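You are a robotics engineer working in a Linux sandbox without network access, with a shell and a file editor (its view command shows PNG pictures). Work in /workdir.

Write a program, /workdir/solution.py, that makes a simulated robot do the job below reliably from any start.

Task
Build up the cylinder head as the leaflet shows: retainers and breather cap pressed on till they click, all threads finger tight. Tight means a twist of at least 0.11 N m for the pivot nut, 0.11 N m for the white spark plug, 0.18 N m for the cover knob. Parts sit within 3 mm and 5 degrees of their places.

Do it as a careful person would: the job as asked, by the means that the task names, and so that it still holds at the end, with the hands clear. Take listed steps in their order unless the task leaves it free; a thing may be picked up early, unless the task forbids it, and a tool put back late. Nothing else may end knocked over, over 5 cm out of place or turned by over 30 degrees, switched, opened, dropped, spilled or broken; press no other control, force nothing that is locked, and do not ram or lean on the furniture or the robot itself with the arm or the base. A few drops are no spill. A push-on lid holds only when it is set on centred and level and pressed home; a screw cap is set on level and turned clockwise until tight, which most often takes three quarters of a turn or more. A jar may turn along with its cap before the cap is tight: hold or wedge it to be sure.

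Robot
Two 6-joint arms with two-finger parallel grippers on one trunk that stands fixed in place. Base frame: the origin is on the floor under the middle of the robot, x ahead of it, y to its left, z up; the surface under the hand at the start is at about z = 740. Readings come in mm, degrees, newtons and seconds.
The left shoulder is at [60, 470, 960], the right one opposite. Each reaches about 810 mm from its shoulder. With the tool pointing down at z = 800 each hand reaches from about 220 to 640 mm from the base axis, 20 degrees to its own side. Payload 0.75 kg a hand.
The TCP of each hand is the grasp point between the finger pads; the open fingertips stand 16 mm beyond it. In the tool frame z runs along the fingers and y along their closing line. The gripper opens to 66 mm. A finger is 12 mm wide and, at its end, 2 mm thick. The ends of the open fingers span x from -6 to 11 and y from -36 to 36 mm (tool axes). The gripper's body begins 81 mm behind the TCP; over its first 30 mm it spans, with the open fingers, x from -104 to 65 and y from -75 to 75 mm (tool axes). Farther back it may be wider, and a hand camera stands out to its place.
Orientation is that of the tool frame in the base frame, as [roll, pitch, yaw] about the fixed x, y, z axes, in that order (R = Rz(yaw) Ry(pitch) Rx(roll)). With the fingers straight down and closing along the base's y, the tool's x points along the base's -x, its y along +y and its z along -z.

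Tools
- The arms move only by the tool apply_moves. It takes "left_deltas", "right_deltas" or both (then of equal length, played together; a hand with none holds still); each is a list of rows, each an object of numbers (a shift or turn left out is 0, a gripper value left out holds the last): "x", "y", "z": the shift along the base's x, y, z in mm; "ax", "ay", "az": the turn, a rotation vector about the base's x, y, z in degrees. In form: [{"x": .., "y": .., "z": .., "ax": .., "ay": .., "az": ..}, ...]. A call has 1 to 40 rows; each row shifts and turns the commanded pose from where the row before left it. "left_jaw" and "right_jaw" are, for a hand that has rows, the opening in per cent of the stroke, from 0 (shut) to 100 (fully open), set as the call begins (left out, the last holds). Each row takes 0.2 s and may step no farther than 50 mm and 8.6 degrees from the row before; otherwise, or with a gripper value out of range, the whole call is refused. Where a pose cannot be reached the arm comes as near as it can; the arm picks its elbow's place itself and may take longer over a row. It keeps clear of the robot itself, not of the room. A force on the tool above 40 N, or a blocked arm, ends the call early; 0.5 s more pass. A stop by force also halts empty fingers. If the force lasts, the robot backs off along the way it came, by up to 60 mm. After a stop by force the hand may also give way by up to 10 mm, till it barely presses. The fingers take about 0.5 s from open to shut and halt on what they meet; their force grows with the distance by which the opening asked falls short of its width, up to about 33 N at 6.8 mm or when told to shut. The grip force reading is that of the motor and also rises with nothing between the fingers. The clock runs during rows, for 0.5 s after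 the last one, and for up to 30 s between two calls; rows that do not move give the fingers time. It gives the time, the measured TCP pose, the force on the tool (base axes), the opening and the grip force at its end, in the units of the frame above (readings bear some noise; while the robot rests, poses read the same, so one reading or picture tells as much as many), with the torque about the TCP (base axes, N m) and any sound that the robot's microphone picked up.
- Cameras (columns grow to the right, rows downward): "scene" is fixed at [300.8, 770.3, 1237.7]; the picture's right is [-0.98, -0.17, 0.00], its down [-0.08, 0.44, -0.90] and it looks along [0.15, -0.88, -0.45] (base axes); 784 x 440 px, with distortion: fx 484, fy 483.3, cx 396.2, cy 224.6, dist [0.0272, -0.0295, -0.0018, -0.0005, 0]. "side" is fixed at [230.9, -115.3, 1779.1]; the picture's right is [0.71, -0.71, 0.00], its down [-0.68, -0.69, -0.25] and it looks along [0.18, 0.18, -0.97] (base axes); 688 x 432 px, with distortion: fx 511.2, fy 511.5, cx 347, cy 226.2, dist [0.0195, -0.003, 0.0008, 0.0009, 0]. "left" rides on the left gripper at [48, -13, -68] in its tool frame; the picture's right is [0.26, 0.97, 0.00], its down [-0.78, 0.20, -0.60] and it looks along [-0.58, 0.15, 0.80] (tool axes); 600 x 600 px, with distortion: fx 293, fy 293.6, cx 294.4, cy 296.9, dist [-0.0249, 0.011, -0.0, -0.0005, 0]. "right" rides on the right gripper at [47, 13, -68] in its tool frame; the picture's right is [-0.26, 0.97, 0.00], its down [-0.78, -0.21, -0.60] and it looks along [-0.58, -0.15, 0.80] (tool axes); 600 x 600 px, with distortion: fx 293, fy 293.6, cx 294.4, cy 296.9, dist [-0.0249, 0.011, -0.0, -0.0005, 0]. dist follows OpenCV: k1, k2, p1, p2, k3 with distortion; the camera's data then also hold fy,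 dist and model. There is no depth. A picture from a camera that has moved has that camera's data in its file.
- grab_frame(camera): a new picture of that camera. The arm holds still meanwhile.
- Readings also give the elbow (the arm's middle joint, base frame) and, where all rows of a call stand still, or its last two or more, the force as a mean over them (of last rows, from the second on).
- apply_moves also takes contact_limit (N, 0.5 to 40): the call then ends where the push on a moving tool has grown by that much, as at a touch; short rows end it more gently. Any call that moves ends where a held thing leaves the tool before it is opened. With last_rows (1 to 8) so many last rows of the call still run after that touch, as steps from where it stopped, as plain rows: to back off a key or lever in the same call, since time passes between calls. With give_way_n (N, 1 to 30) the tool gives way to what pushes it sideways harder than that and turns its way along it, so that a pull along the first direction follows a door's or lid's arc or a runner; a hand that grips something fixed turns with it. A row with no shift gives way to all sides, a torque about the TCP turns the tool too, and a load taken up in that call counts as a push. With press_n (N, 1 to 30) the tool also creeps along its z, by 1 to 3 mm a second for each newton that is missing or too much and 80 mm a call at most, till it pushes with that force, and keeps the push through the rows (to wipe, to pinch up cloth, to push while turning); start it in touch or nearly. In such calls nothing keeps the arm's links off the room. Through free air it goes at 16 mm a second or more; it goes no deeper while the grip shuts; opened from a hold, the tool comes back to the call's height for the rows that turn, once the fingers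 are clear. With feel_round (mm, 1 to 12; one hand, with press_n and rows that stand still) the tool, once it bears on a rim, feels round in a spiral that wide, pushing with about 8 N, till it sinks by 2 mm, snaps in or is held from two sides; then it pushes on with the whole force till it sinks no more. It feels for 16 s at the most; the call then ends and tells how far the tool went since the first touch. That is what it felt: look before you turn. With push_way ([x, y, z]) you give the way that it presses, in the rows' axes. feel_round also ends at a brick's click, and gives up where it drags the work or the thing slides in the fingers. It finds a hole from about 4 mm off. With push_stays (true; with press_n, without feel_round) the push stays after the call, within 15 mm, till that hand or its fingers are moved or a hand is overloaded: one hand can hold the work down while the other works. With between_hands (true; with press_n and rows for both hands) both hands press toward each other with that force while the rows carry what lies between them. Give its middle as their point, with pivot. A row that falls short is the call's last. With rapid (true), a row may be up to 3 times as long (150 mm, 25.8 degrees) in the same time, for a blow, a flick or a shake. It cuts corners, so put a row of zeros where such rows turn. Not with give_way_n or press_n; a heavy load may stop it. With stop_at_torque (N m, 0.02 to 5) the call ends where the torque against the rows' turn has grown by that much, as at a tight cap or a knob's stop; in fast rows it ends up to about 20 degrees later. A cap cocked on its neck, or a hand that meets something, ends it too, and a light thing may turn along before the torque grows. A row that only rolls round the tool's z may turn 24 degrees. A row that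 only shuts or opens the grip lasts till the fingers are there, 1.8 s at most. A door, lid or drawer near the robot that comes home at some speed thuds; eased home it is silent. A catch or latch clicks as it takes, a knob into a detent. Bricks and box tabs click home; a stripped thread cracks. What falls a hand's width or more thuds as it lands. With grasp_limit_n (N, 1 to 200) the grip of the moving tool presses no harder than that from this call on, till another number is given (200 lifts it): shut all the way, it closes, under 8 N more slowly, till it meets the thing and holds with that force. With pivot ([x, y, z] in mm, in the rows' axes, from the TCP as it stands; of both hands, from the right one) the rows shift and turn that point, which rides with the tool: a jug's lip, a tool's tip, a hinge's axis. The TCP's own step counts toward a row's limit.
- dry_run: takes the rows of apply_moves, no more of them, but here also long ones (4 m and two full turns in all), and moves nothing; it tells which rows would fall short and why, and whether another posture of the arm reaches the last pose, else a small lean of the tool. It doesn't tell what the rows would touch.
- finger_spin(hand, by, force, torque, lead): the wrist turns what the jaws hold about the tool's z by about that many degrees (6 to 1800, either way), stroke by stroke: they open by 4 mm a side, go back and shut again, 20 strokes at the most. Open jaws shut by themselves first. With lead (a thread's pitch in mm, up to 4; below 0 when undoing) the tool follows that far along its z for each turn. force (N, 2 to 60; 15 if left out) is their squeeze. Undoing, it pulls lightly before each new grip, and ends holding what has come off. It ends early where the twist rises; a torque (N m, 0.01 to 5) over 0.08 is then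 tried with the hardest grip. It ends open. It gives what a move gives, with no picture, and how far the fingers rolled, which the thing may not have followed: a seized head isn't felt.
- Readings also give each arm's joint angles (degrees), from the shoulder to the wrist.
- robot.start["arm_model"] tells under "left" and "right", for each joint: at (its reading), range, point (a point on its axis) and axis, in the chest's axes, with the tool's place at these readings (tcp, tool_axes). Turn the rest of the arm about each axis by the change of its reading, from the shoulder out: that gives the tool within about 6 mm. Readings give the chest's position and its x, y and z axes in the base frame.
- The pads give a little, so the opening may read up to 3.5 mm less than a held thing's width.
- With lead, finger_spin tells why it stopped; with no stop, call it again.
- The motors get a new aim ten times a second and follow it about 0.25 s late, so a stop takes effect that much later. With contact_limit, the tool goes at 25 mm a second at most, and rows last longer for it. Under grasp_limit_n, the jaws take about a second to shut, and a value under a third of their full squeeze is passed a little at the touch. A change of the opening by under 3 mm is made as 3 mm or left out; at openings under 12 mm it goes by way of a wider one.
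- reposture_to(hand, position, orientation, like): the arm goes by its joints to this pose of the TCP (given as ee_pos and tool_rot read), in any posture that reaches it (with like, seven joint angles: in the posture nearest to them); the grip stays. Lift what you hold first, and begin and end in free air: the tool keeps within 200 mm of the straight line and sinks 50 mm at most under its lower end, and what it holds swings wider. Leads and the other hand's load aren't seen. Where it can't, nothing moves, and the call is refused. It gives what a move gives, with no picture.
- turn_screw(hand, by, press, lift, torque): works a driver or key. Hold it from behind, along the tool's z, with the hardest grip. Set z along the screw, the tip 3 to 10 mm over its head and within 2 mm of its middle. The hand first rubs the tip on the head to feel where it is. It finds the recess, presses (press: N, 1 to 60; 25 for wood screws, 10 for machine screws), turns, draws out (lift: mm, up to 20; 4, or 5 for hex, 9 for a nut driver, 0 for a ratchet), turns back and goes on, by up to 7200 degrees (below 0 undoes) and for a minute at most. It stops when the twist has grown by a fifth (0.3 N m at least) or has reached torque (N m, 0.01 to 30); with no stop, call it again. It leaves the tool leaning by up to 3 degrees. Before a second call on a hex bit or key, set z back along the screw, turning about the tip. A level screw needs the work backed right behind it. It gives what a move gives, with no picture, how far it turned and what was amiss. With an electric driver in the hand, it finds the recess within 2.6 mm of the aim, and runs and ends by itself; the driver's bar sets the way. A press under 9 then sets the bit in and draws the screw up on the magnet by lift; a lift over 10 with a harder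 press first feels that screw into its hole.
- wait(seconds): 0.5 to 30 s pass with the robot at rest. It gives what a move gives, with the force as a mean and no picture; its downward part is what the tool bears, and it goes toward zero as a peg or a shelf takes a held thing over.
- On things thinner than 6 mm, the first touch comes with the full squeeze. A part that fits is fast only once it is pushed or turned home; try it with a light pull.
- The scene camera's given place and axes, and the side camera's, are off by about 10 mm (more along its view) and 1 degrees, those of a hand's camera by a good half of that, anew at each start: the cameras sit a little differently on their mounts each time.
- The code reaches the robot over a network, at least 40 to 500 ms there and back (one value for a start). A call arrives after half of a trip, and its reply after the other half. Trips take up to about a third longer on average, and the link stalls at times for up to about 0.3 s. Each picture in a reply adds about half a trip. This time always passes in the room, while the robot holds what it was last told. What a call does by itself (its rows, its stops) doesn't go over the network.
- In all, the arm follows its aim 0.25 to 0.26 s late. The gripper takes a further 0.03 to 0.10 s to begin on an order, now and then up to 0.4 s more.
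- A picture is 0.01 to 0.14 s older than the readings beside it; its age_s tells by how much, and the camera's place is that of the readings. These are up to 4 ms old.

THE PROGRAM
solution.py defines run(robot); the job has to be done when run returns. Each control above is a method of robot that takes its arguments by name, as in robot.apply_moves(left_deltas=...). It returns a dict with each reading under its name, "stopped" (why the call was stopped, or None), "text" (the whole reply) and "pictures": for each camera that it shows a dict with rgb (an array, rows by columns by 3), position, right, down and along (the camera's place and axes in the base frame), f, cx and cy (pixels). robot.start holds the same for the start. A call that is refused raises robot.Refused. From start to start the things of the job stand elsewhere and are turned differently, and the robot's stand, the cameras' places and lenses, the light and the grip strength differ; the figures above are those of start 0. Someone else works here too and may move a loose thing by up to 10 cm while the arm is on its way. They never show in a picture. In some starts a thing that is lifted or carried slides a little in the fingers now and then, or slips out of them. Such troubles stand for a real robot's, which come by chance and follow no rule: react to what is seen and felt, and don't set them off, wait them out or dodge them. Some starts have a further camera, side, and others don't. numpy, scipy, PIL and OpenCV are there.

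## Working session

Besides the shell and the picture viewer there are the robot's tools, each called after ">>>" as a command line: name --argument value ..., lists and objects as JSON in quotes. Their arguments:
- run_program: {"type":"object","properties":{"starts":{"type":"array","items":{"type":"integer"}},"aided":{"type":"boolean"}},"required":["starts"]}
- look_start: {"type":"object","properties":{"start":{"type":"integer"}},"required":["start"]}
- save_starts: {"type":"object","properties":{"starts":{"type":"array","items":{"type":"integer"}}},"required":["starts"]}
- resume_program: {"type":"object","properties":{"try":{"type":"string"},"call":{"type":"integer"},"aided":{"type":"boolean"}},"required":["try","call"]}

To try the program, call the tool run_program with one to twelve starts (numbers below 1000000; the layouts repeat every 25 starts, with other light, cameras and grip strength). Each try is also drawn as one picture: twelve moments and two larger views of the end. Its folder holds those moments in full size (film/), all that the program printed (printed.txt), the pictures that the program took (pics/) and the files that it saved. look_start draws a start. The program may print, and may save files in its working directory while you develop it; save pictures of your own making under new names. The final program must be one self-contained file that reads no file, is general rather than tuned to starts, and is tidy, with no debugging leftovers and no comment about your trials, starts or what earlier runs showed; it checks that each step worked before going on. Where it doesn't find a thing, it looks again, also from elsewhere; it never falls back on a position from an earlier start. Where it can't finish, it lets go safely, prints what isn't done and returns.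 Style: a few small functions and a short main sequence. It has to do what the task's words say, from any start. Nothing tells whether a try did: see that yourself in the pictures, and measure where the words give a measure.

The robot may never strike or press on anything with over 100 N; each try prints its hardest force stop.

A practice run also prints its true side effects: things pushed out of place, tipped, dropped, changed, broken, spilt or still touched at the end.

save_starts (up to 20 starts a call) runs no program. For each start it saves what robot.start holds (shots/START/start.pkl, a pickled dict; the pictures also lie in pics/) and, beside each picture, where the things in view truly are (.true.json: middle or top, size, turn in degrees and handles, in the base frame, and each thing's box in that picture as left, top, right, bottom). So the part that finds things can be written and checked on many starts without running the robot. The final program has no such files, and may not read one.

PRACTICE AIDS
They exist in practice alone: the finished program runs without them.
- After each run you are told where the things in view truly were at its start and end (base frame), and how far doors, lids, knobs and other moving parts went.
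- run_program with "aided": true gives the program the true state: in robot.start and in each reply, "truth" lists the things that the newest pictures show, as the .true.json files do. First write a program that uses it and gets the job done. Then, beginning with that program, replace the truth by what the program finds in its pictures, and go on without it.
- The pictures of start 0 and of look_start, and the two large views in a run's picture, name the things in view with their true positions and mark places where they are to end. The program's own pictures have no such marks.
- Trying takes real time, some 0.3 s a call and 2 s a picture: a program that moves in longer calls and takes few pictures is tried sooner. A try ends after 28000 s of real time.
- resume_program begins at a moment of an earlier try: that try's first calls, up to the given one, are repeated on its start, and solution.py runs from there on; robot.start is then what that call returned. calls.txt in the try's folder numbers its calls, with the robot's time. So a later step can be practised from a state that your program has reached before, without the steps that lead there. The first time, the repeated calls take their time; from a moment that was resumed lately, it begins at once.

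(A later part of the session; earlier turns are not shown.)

View /workdir/v/a.png

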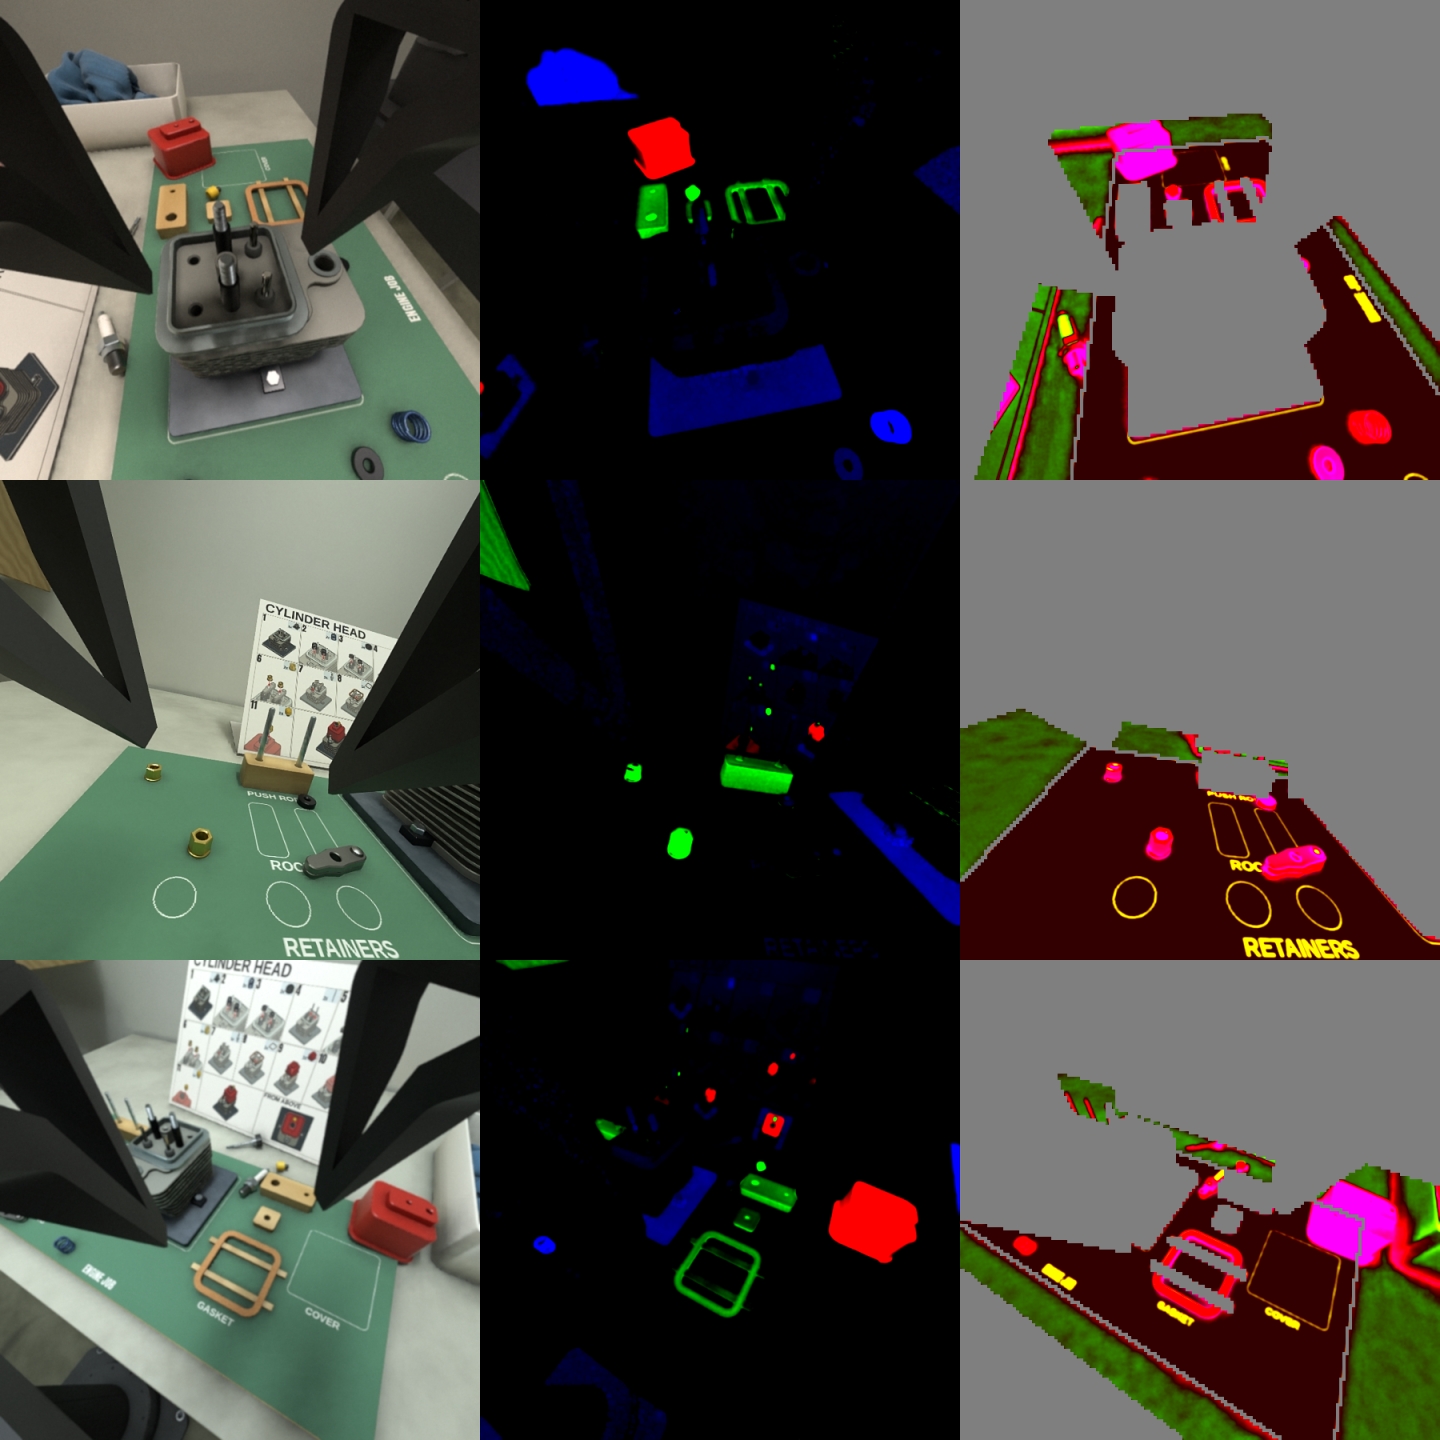

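```bash
cd /workdir && ls -la . src dev tools runs | head -100
```

```text
.:
total 48
drwxr-xr-x 10 agent agent 4096 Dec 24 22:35 .
drwxr-xr-x 22 root  root  4096 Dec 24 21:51 ..
drwxr-xr-x  3 agent agent 4096 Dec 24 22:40 dev
drwxr-xr-x  2 agent agent 4096 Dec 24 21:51 pics
drwxr-xr-x 15 agent agent 4096 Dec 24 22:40 runs
drwxr-xr-x 27 agent agent 4096 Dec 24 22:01 shots
-rw-r--r--  1 agent agent 1690 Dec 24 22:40 solution.py
drwxr-xr-x  3 agent agent 4096 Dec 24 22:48 src
drwxr-xr-x  3 agent agent 4096 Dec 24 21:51 start0
drwxr-xr-x  2 agent agent 4096 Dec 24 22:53 tools
drwxr-xr-x  2 agent agent 4096 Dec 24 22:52 v

dev:
total 32
drwxr-xr-x  3 agent agent 4096 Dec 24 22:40 .
drwxr-xr-x 10 agent agent 4096 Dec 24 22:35 ..
drwxr-xr-x  2 agent agent 4096 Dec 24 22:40 __pycache__
-rw-r--r--  1 agent agent 5377 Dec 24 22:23 base.py
-rw-r--r--  1 agent agent 6800 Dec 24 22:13 edge.py
-rw-r--r--  1 agent agent  578 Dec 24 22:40 rec.py

runs:
total 60
drwxr-xr-x 15 agent agent 4096 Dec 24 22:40 .
drwxr-xr-x 10 agent agent 4096 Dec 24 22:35 ..
drwxr-xr-x  4 agent agent 4096 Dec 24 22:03 003_start0
drwxr-xr-x  4 agent agent 4096 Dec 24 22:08 004_start11
drwxr-xr-x  4 agent agent 4096 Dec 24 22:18 005_start1
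drwxr-xr-x  4 agent agent 4096 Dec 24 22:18 005_start13
drwxr-xr-x  4 agent agent 4096 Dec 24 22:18 005_start21
drwxr-xr-x  4 agent agent 4096 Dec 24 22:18 005_start3
drwxr-xr-x  4 agent agent 4096 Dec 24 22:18 005_start30
drwxr-xr-x  4 agent agent 4096 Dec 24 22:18 005_start7
drwxr-xr-x  4 agent agent 4096 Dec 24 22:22 006_start11
drwxr-xr-x  4 agent agent 4096 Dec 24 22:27 007_start11
drwxr-xr-x  4 agent agent 4096 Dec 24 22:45 008_start11
drwxr-xr-x  4 agent agent 4096 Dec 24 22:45 008_start3
drwxr-xr-x  4 agent agent 4096 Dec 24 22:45 008_start30

src:
total 52
drwxr-xr-x  3 agent agent 4096 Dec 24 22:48 .
drwxr-xr-x 10 agent agent 4096 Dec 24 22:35 ..
drwxr-xr-x  2 agent agent 4096 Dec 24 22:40 __pycache__
-rw-r--r--  1 agent agent 8029 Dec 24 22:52 arm.py
-rw-r--r--  1 agent agent 5805 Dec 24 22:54 geom.py
-rw-r--r--  1 agent agent 4483 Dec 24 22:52 kin.py
-rw-r--r--  1 agent agent 6979 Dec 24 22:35 sight.py
-rw-r--r--  1 agent agent 4761 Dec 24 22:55 world.py

tools:
total 80
drwxr-xr-x  2 agent agent 4096 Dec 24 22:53 .
drwxr-xr-x 10 agent agent 4096 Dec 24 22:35 ..
-rw-r--r--  1 agent agent 1492 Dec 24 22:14 armfit.py
-rw-r--r--  1 agent agent  814 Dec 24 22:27 armfit2.py
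-rw-r--r--  1 agent agent 1539 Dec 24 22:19 fing0.py
-rw-r--r--  1 agent agent 2952 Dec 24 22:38 fingfit.py
-rw-r--r--  1 agent agent 4231 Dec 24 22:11 headfit.py
-rw-r--r--  1 agent agent  996 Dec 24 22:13 headfit2.py
-rw-r--r--  1 agent agent  609 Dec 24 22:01 lay.py
-rw-r--r--  1 agent agent 1639 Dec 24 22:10 matfit.py
-rw-r--r--  1 agent agent  708 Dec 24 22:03 mont.py
-rw-r--r--  1 agent agent 1753 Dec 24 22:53 rect.py
-rw-r--r--  1 agent agent 1768 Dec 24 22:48 replay.py
-rw-r--r--  1 agent agent  974 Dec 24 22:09 sfm.py
-rw-r--r--  1 agent agent  645 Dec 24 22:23 steps.py
-rw-r--r--  1 agent agent 1168 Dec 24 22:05 t1.py
-rw-r--r--  1 agent agent 1903 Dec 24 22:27 track.py
-rw-r--r--  1 agent agent 1586 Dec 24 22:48 trackall.py
-rw-r--r--  1 agent agent 1564 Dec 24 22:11 tri.py
```

```bash
cd /workdir && cat src/geom.py src/sight.py
```

```text
import itertools
from functools import cached_property

import cv2
import numpy as np
from numpy.linalg import inv, norm
from scipy.spatial import ConvexHull

# ---------------------------------------------------------------- geometry

X, Y, Z = np.eye(3)


def unit(v):
    return np.asarray(v, float) / (norm(v, axis=-1, keepdims=True) + 1e-12)


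def turn(degrees):
    """Rotation matrix of a rotation vector."""
    return cv2.Rodrigues(np.radians(np.asarray(degrees, float)))[0]


def turn_vector(rotation):
    return np.degrees(cv2.Rodrigues(np.ascontiguousarray(rotation[:3, :3]))[0].ravel())


def angle(a, b):
    return np.degrees(np.arccos(np.clip(unit(a) @ unit(b), -1, 1)))


def bearing(v):
    return np.degrees(np.arctan2(v[1], v[0]))


def pose(place=(0, 0, 0), rotation=np.eye(3)):
    frame = np.eye(4)
    frame[:3, :3], frame[:3, 3] = rotation, place
    return frame


def nudge(x):
    return pose(x[:3], turn(x[3:6]))


def apply(frame, points):
    return np.asarray(points, float) @ frame[:3, :3].T + frame[:3, 3]


def about(point, degrees):
    """The motion that turns round a point."""
    return pose(point, turn(degrees)) @ pose(-np.asarray(point, float))


def ring(radius, z, centre=(0, 0), sides=24):
    t = np.arange(sides) * 2 * np.pi / sides
    return np.c_[centre[0] + radius * np.cos(t), centre[1] + radius * np.sin(t), np.full(sides, z)]


def plate(size, radius, z, centre=(0, 0)):
    """Corners of a rectangle with rounded corners."""
    steps = np.linspace(0, 90, 5 if radius else 1)
    t = np.radians(np.concatenate([steps + 90 * k for k in range(4)]))
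    corners = np.repeat([(1, 1), (-1, 1), (-1, -1), (1, -1)], len(steps), 0)
    xy = centre + corners * (np.array(size) / 2 - radius) + radius * np.c_[np.cos(t), np.sin(t)]
    return np.c_[xy, np.full(len(t), z)]


def prism(outline, top):
    return np.vstack([outline, outline * (1, 1, 0) + top * Z])


def post(radius, bottom, top, centre=(0, 0), sides=24):
    return prism(ring(radius, bottom, centre, sides), top)


def faces(corners):
    """Bounding planes of the convex hull."""
    return np.unique(ConvexHull(corners).equations.round(5), axis=0)


def depth_outside(solids, points):
    """How far each point is, at the least, from the nearest solid; negative inside."""
    return np.min([(points @ s[:, :3].T + s[:, 3]).max(-1) for s in solids], 0)


def behind(solid, eye, points):
    """Which points the solid hides from the eye."""
    rate = (points - eye) @ solid[:, :3].T
    t = -(solid[:, :3] @ eye + solid[:, 3]) / np.where(rate == 0, 1e-9, rate)
    enter, leave = np.where(rate < 0, t, 0).max(1), np.where(rate >= 0, t, 9).min(1)
    return (enter < leave) & (enter < 1.0002)


def moved(solids, frame):
    back = inv(frame)
    return [solid @ back for solid in solids]


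def scatter(triangles, area):
    """About one point for each `area` of the triangles, with the number of its triangle."""
    total = np.cumsum(norm(np.cross(*(triangles[:, 1:] - triangles[:, :1]).transpose(1, 0, 2)), axis=1) / 2)
    for n, i in enumerate(np.searchsorted(total, np.arange(area / 2, total[-1], area))):
        a, b = sorted((n * 0.7549 % 1, n * 0.5698 % 1))
        yield i, (a, b - a, 1 - b) @ triangles[i]


class Shape:
    """Convex solids with rims and printed lines on them, sampled along their edges."""

    SMOOTH, SHARP, PRINTED = range(3)

    def __init__(self, solids, rims=(), prints=(), lines=(), step=2.0):
        self.solids = [faces(corners) for corners in solids]
        self.corners = np.vstack([*solids, *lines])
        self.step, rows, skin = step, [], []
        for owner, corners in enumerate(solids):
            hull = ConvexHull(corners)
            skin += [np.r_[p, hull.equations[i, :3], owner] for i, p in scatter(corners[hull.simplices], 2 * step ** 2)]
            for i, k in itertools.product(range(len(hull.simplices)), range(3)):
                j = hull.neighbors[i, k]
                n1, n2 = hull.equations[[i, j], :3]
                if i < j and n1 @ n2 < 0.9999:
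                    ends = corners[np.delete(hull.simplices[i], k)]
                    rows += self._sample(*ends, n1, n2, n1 @ n2 < 0.8, owner)
        for kind, loops in ((self.SHARP, rims), (self.PRINTED, prints)):
            for loop in loops:
                up = unit(np.cross(loop[1] - loop[0], loop[2] - loop[1]))
                for a, b in zip(loop, np.roll(loop, -1, 0)):
                    rows += self._sample(a + 0.1 * up, b + 0.1 * up, up, up, kind, -1)
        for a, b in lines:
            rows += self._sample(a, b, Z, -Z, self.SHARP, -1)
        self.rows, self.skin = np.array(rows), np.array(skin)

    def _sample(self, a, b, n1, n2, kind, owner):
        count = max(1, round(norm(b - a) / self.step))
        return [np.r_[a + (b - a) * (k + 0.5) / count, unit(b - a), n1, n2, kind, owner] for k in range(count)]

    def _unhidden(self, rows, eye):
        for owner, solid in enumerate(self.solids):
            rows = rows[(rows[:, -1] == owner) | ~behind(solid, eye, rows[:, :3])]
        return rows

    def edges(self, eye):
        """Points, directions and kinds of the edges that show from the eye."""
        rows = self.rows
        f1, f2 = (((eye - rows[:, :3]) * rows[:, k:k + 3]).sum(1) > 0 for k in (6, 9))
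        rows = self._unhidden(rows[(f1 != f2) | (f1 & (rows[:, 12] != self.SMOOTH))], eye)
        return rows[:, :3], rows[:, 3:6], rows[:, 12] == self.PRINTED

    def surface(self, eye):
        """Points of the surface that shows from the eye, the area that each shows, and its solid."""
        rows = self._unhidden(self.skin[((eye - self.skin[:, :3]) * self.skin[:, 3:6]).sum(1) > 0], eye)
        return rows[:, :3], 2 * self.step ** 2 * (unit(eye - rows[:, :3]) * rows[:, 3:6]).sum(1), rows[:, 6].astype(int)
from geom import *

# ---------------------------------------------------------------- pictures

BINS = 8


class Picture:
    """A camera frame. `blind` holds the solids, in the camera's frame, that block its view."""

    def __init__(self, data):
        self.rgb = np.ascontiguousarray(data["rgb"])
        self.focal = np.array([data["f"], data.get("fy", data["f"])])
        self.centre = np.array([data["cx"], data["cy"]])
        self.dist = np.array(data.get("dist", np.zeros(5)), float)
        u, _, v = np.linalg.svd(np.c_[data["right"], data["down"], data["along"]])
        self.pose = pose(data["position"], u @ v)
        self.blind = []

    def pixels(self, points):
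        """Pixels of points given in the camera's frame."""
        xy = np.clip(points[..., :2] / np.maximum(points[..., 2:], 1), -1.8, 1.8)
        x, y = xy[..., :1], xy[..., 1:]
        k1, k2, p1, p2, k3 = self.dist
        r = x * x + y * y
        skew = np.concatenate([2 * p1 * x * y + p2 * (r + 2 * x * x), p1 * (r + 2 * y * y) + 2 * p2 * x * y], -1)
        return (xy * (1 + r * (k1 + r * (k2 + r * k3))) + skew) * self.focal + self.centre

    def shows(self, points):
        uv = self.pixels(points)
        seen = (points[:, 2] > 15) & (uv > 4).all(1) & (uv < np.array(self.rgb.shape[1::-1]) - 5).all(1)
        for solid in self.blind:
            seen[seen] = ~behind(solid, np.zeros(3), points[seen])
        return seen

    def outline(self, shape, frame):
        """The visible edges of a shape that stands at `frame` before the camera."""
        points, ways, printed = shape.edges(inv(frame)[:3, 3])
        seen = self.shows(apply(frame, points))
        points, ways = points[seen], ways[seen]
        uv = self.pixels(apply(frame, points))
        along = unit(self.pixels(apply(frame, points + 0.1 * ways)) - uv)
        return points, uv, along, printed[seen]

    @cached_property
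    def tone(self):
        return 16 * np.sqrt(cv2.GaussianBlur(self.rgb.astype(np.float32), (0, 0), 0.8) + 4)

    @cached_property
    def chamfer(self):
        """For each direction, the distance from every pixel to the nearest edge that runs that way."""
        smooth = cv2.GaussianBlur(self.tone, (0, 0), 0.7)
        dx, dy = (cv2.Sobel(smooth, cv2.CV_16S, *d) for d in ((1, 0), (0, 1)))
        size = np.hypot(dx, dy)
        low = max(14.0, 3 * float(np.median(size.max(2))))
        edge = cv2.Canny(dx, dy, low, 1.5 * low, L2gradient=True) > 0
        slope = np.take_along_axis(np.arctan2(dx, -dy), size.argmax(2)[..., None], 2)[..., 0] * BINS / np.pi
        off = [np.abs((slope - k + BINS / 2) % BINS - BINS / 2) for k in range(BINS)]
        return np.array([cv2.distanceTransform(np.uint8(~edge | (o > 0.9)), cv2.DIST_L2, 3) for o in off])

    def misfit(self, uv, along):
        """Distance from each pixel to an edge of the given direction."""
        way = np.rint(np.arctan2(along[:, 1], along[:, 0]) * BINS / np.pi).astype(int) % BINS
        u, v = (np.clip(np.rint(uv[..., k]).astype(int), 0, self.rgb.shape[1 - k] - 1) for k in (0, 1))
        return self.chamfer[way, v, u]

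    def crossings(self, uv, along, printed, window):
        """Offsets and strengths of the four clearest edges on a line across each point."""
        s = np.arange(-window - 3, window + 3.1, 0.5)
        line = uv[:, None] + s[:, None] * (along @ [[0, -1], [1, 0]])[:, None]
        tone = sum(sample(self.tone, line + k * along[:, None]) for k in (-1, 0, 1)) / 3
        step = norm(tone[:, 8:-4] - tone[:, 4:-8], axis=2) / 3.4
        white = cv2.GaussianBlur(tone[..., 0] + tone[..., 2], (7, 1), 1.2)
        left, mid, right = white[:, :-12], white[:, 6:-6], white[:, 12:]
        ridge = np.where(mid - np.maximum(left, right) > 4, (2 * mid - left - right) / 8, 0)
        r = np.where(printed[:, None], ridge, step)
        peaks = np.where((r[:, 1:-1] > r[:, :-2]) & (r[:, 1:-1] >= r[:, 2:]) & (r[:, 1:-1] > 2), r[:, 1:-1], 0)
        i = np.argsort(-peaks, 1)[:, :4]
        a, b, c = (np.take_along_axis(r, i + k, 1) for k in range(3))
        shift = np.clip((a - c) / (2 * np.minimum(a - 2 * b + c, -1e-6)), -0.5, 0.5)
        return s[i + 7] + shift / 2, np.minimum(np.take_along_axis(peaks, i, 1) / 12, 1)


def sample(image, uv):
    return cv2.remap(image, np.float32(uv), None, cv2.INTER_LINEAR, borderMode=cv2.BORDER_REPLICATE)


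def linearise(views, place, x):
    """For each view the visible edge points, and how they move in the picture with x."""
    frames = [place(x + 1e-3 * e) for e in np.eye(len(x))]
    for k, ((picture, shape), frame) in enumerate(zip(views, place(x))):
        points, uv, along, printed = picture.outline(shape, frame)
        if len(points):
            rate = np.stack([picture.pixels(apply(f[k], points)) - uv for f in frames], -1) / 1e-3
            yield picture, uv, along, printed, rate


def search(views, place, x, scales):
    """Annealed random search for the x that lays the shapes' edges on the pictures' edges."""
    rng, cloud = np.random.default_rng(0), None
    found = list(linearise(views, place, x))
    for scale in scales:
        if cloud is None:
            cloud = rng.normal(size=(6000, len(x)))
        else:
            cloud = cloud[rng.integers(len(cloud), size=(3, 2000))]
            cloud = cloud[0] + (cloud[1] - cloud[2]) * rng.uniform(0, 0.7, (2000, 1)) ** 2
        cost = (cloud ** 2).sum(1) / 400
        for picture, uv, along, _, rate in found:
            few = slice(None, None, 1 + len(uv) // 250)
            guess = uv[few] + np.einsum("pij,nj->npi", rate[few], cloud - x)
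            cost += np.minimum(picture.misfit(guess, along[few]) / scale, 1).mean(1) / len(found)
        cloud = cloud[np.argsort(cost)[:120]]
    return cloud[0]


def fit(views, place, x, windows):
    """Fit x, which is standard normal beforehand, so that each (picture, shape) agrees at place(x).

    Returns x, its information matrix and the share of the edges that were found.
    """
    information, share = np.eye(len(x)), 0
    for window in windows:
        sigma, rows = max(0.7, 0.3 * window), []
        for picture, uv, along, printed, rate in linearise(views, place, x):
            across = np.einsum("pi,pij->pj", along @ [[0, -1], [1, 0]], rate)
            rows.append((across, *picture.crossings(uv, along, printed, window)))
        if not rows:
            break
        rate, offset, strength = (np.vstack(column) for column in zip(*rows))
        step = np.zeros(len(x))
        for _ in range(8):
            error = offset - (rate @ step)[:, None]
            weight = strength * np.exp(-0.5 * (error / sigma) ** 2)
            weight /= weight.sum(1, keepdims=True) + 0.1
            gain = rate.T / (2 * sigma) ** 2
            information = gain * weight.sum(1) @ rate + np.eye(len(x))
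            step += np.linalg.solve(information, gain @ (weight * error).sum(1) - x - step)
        x, share = x + step, (weight.sum(1) > 0.4).mean()
    return x, information, share
```

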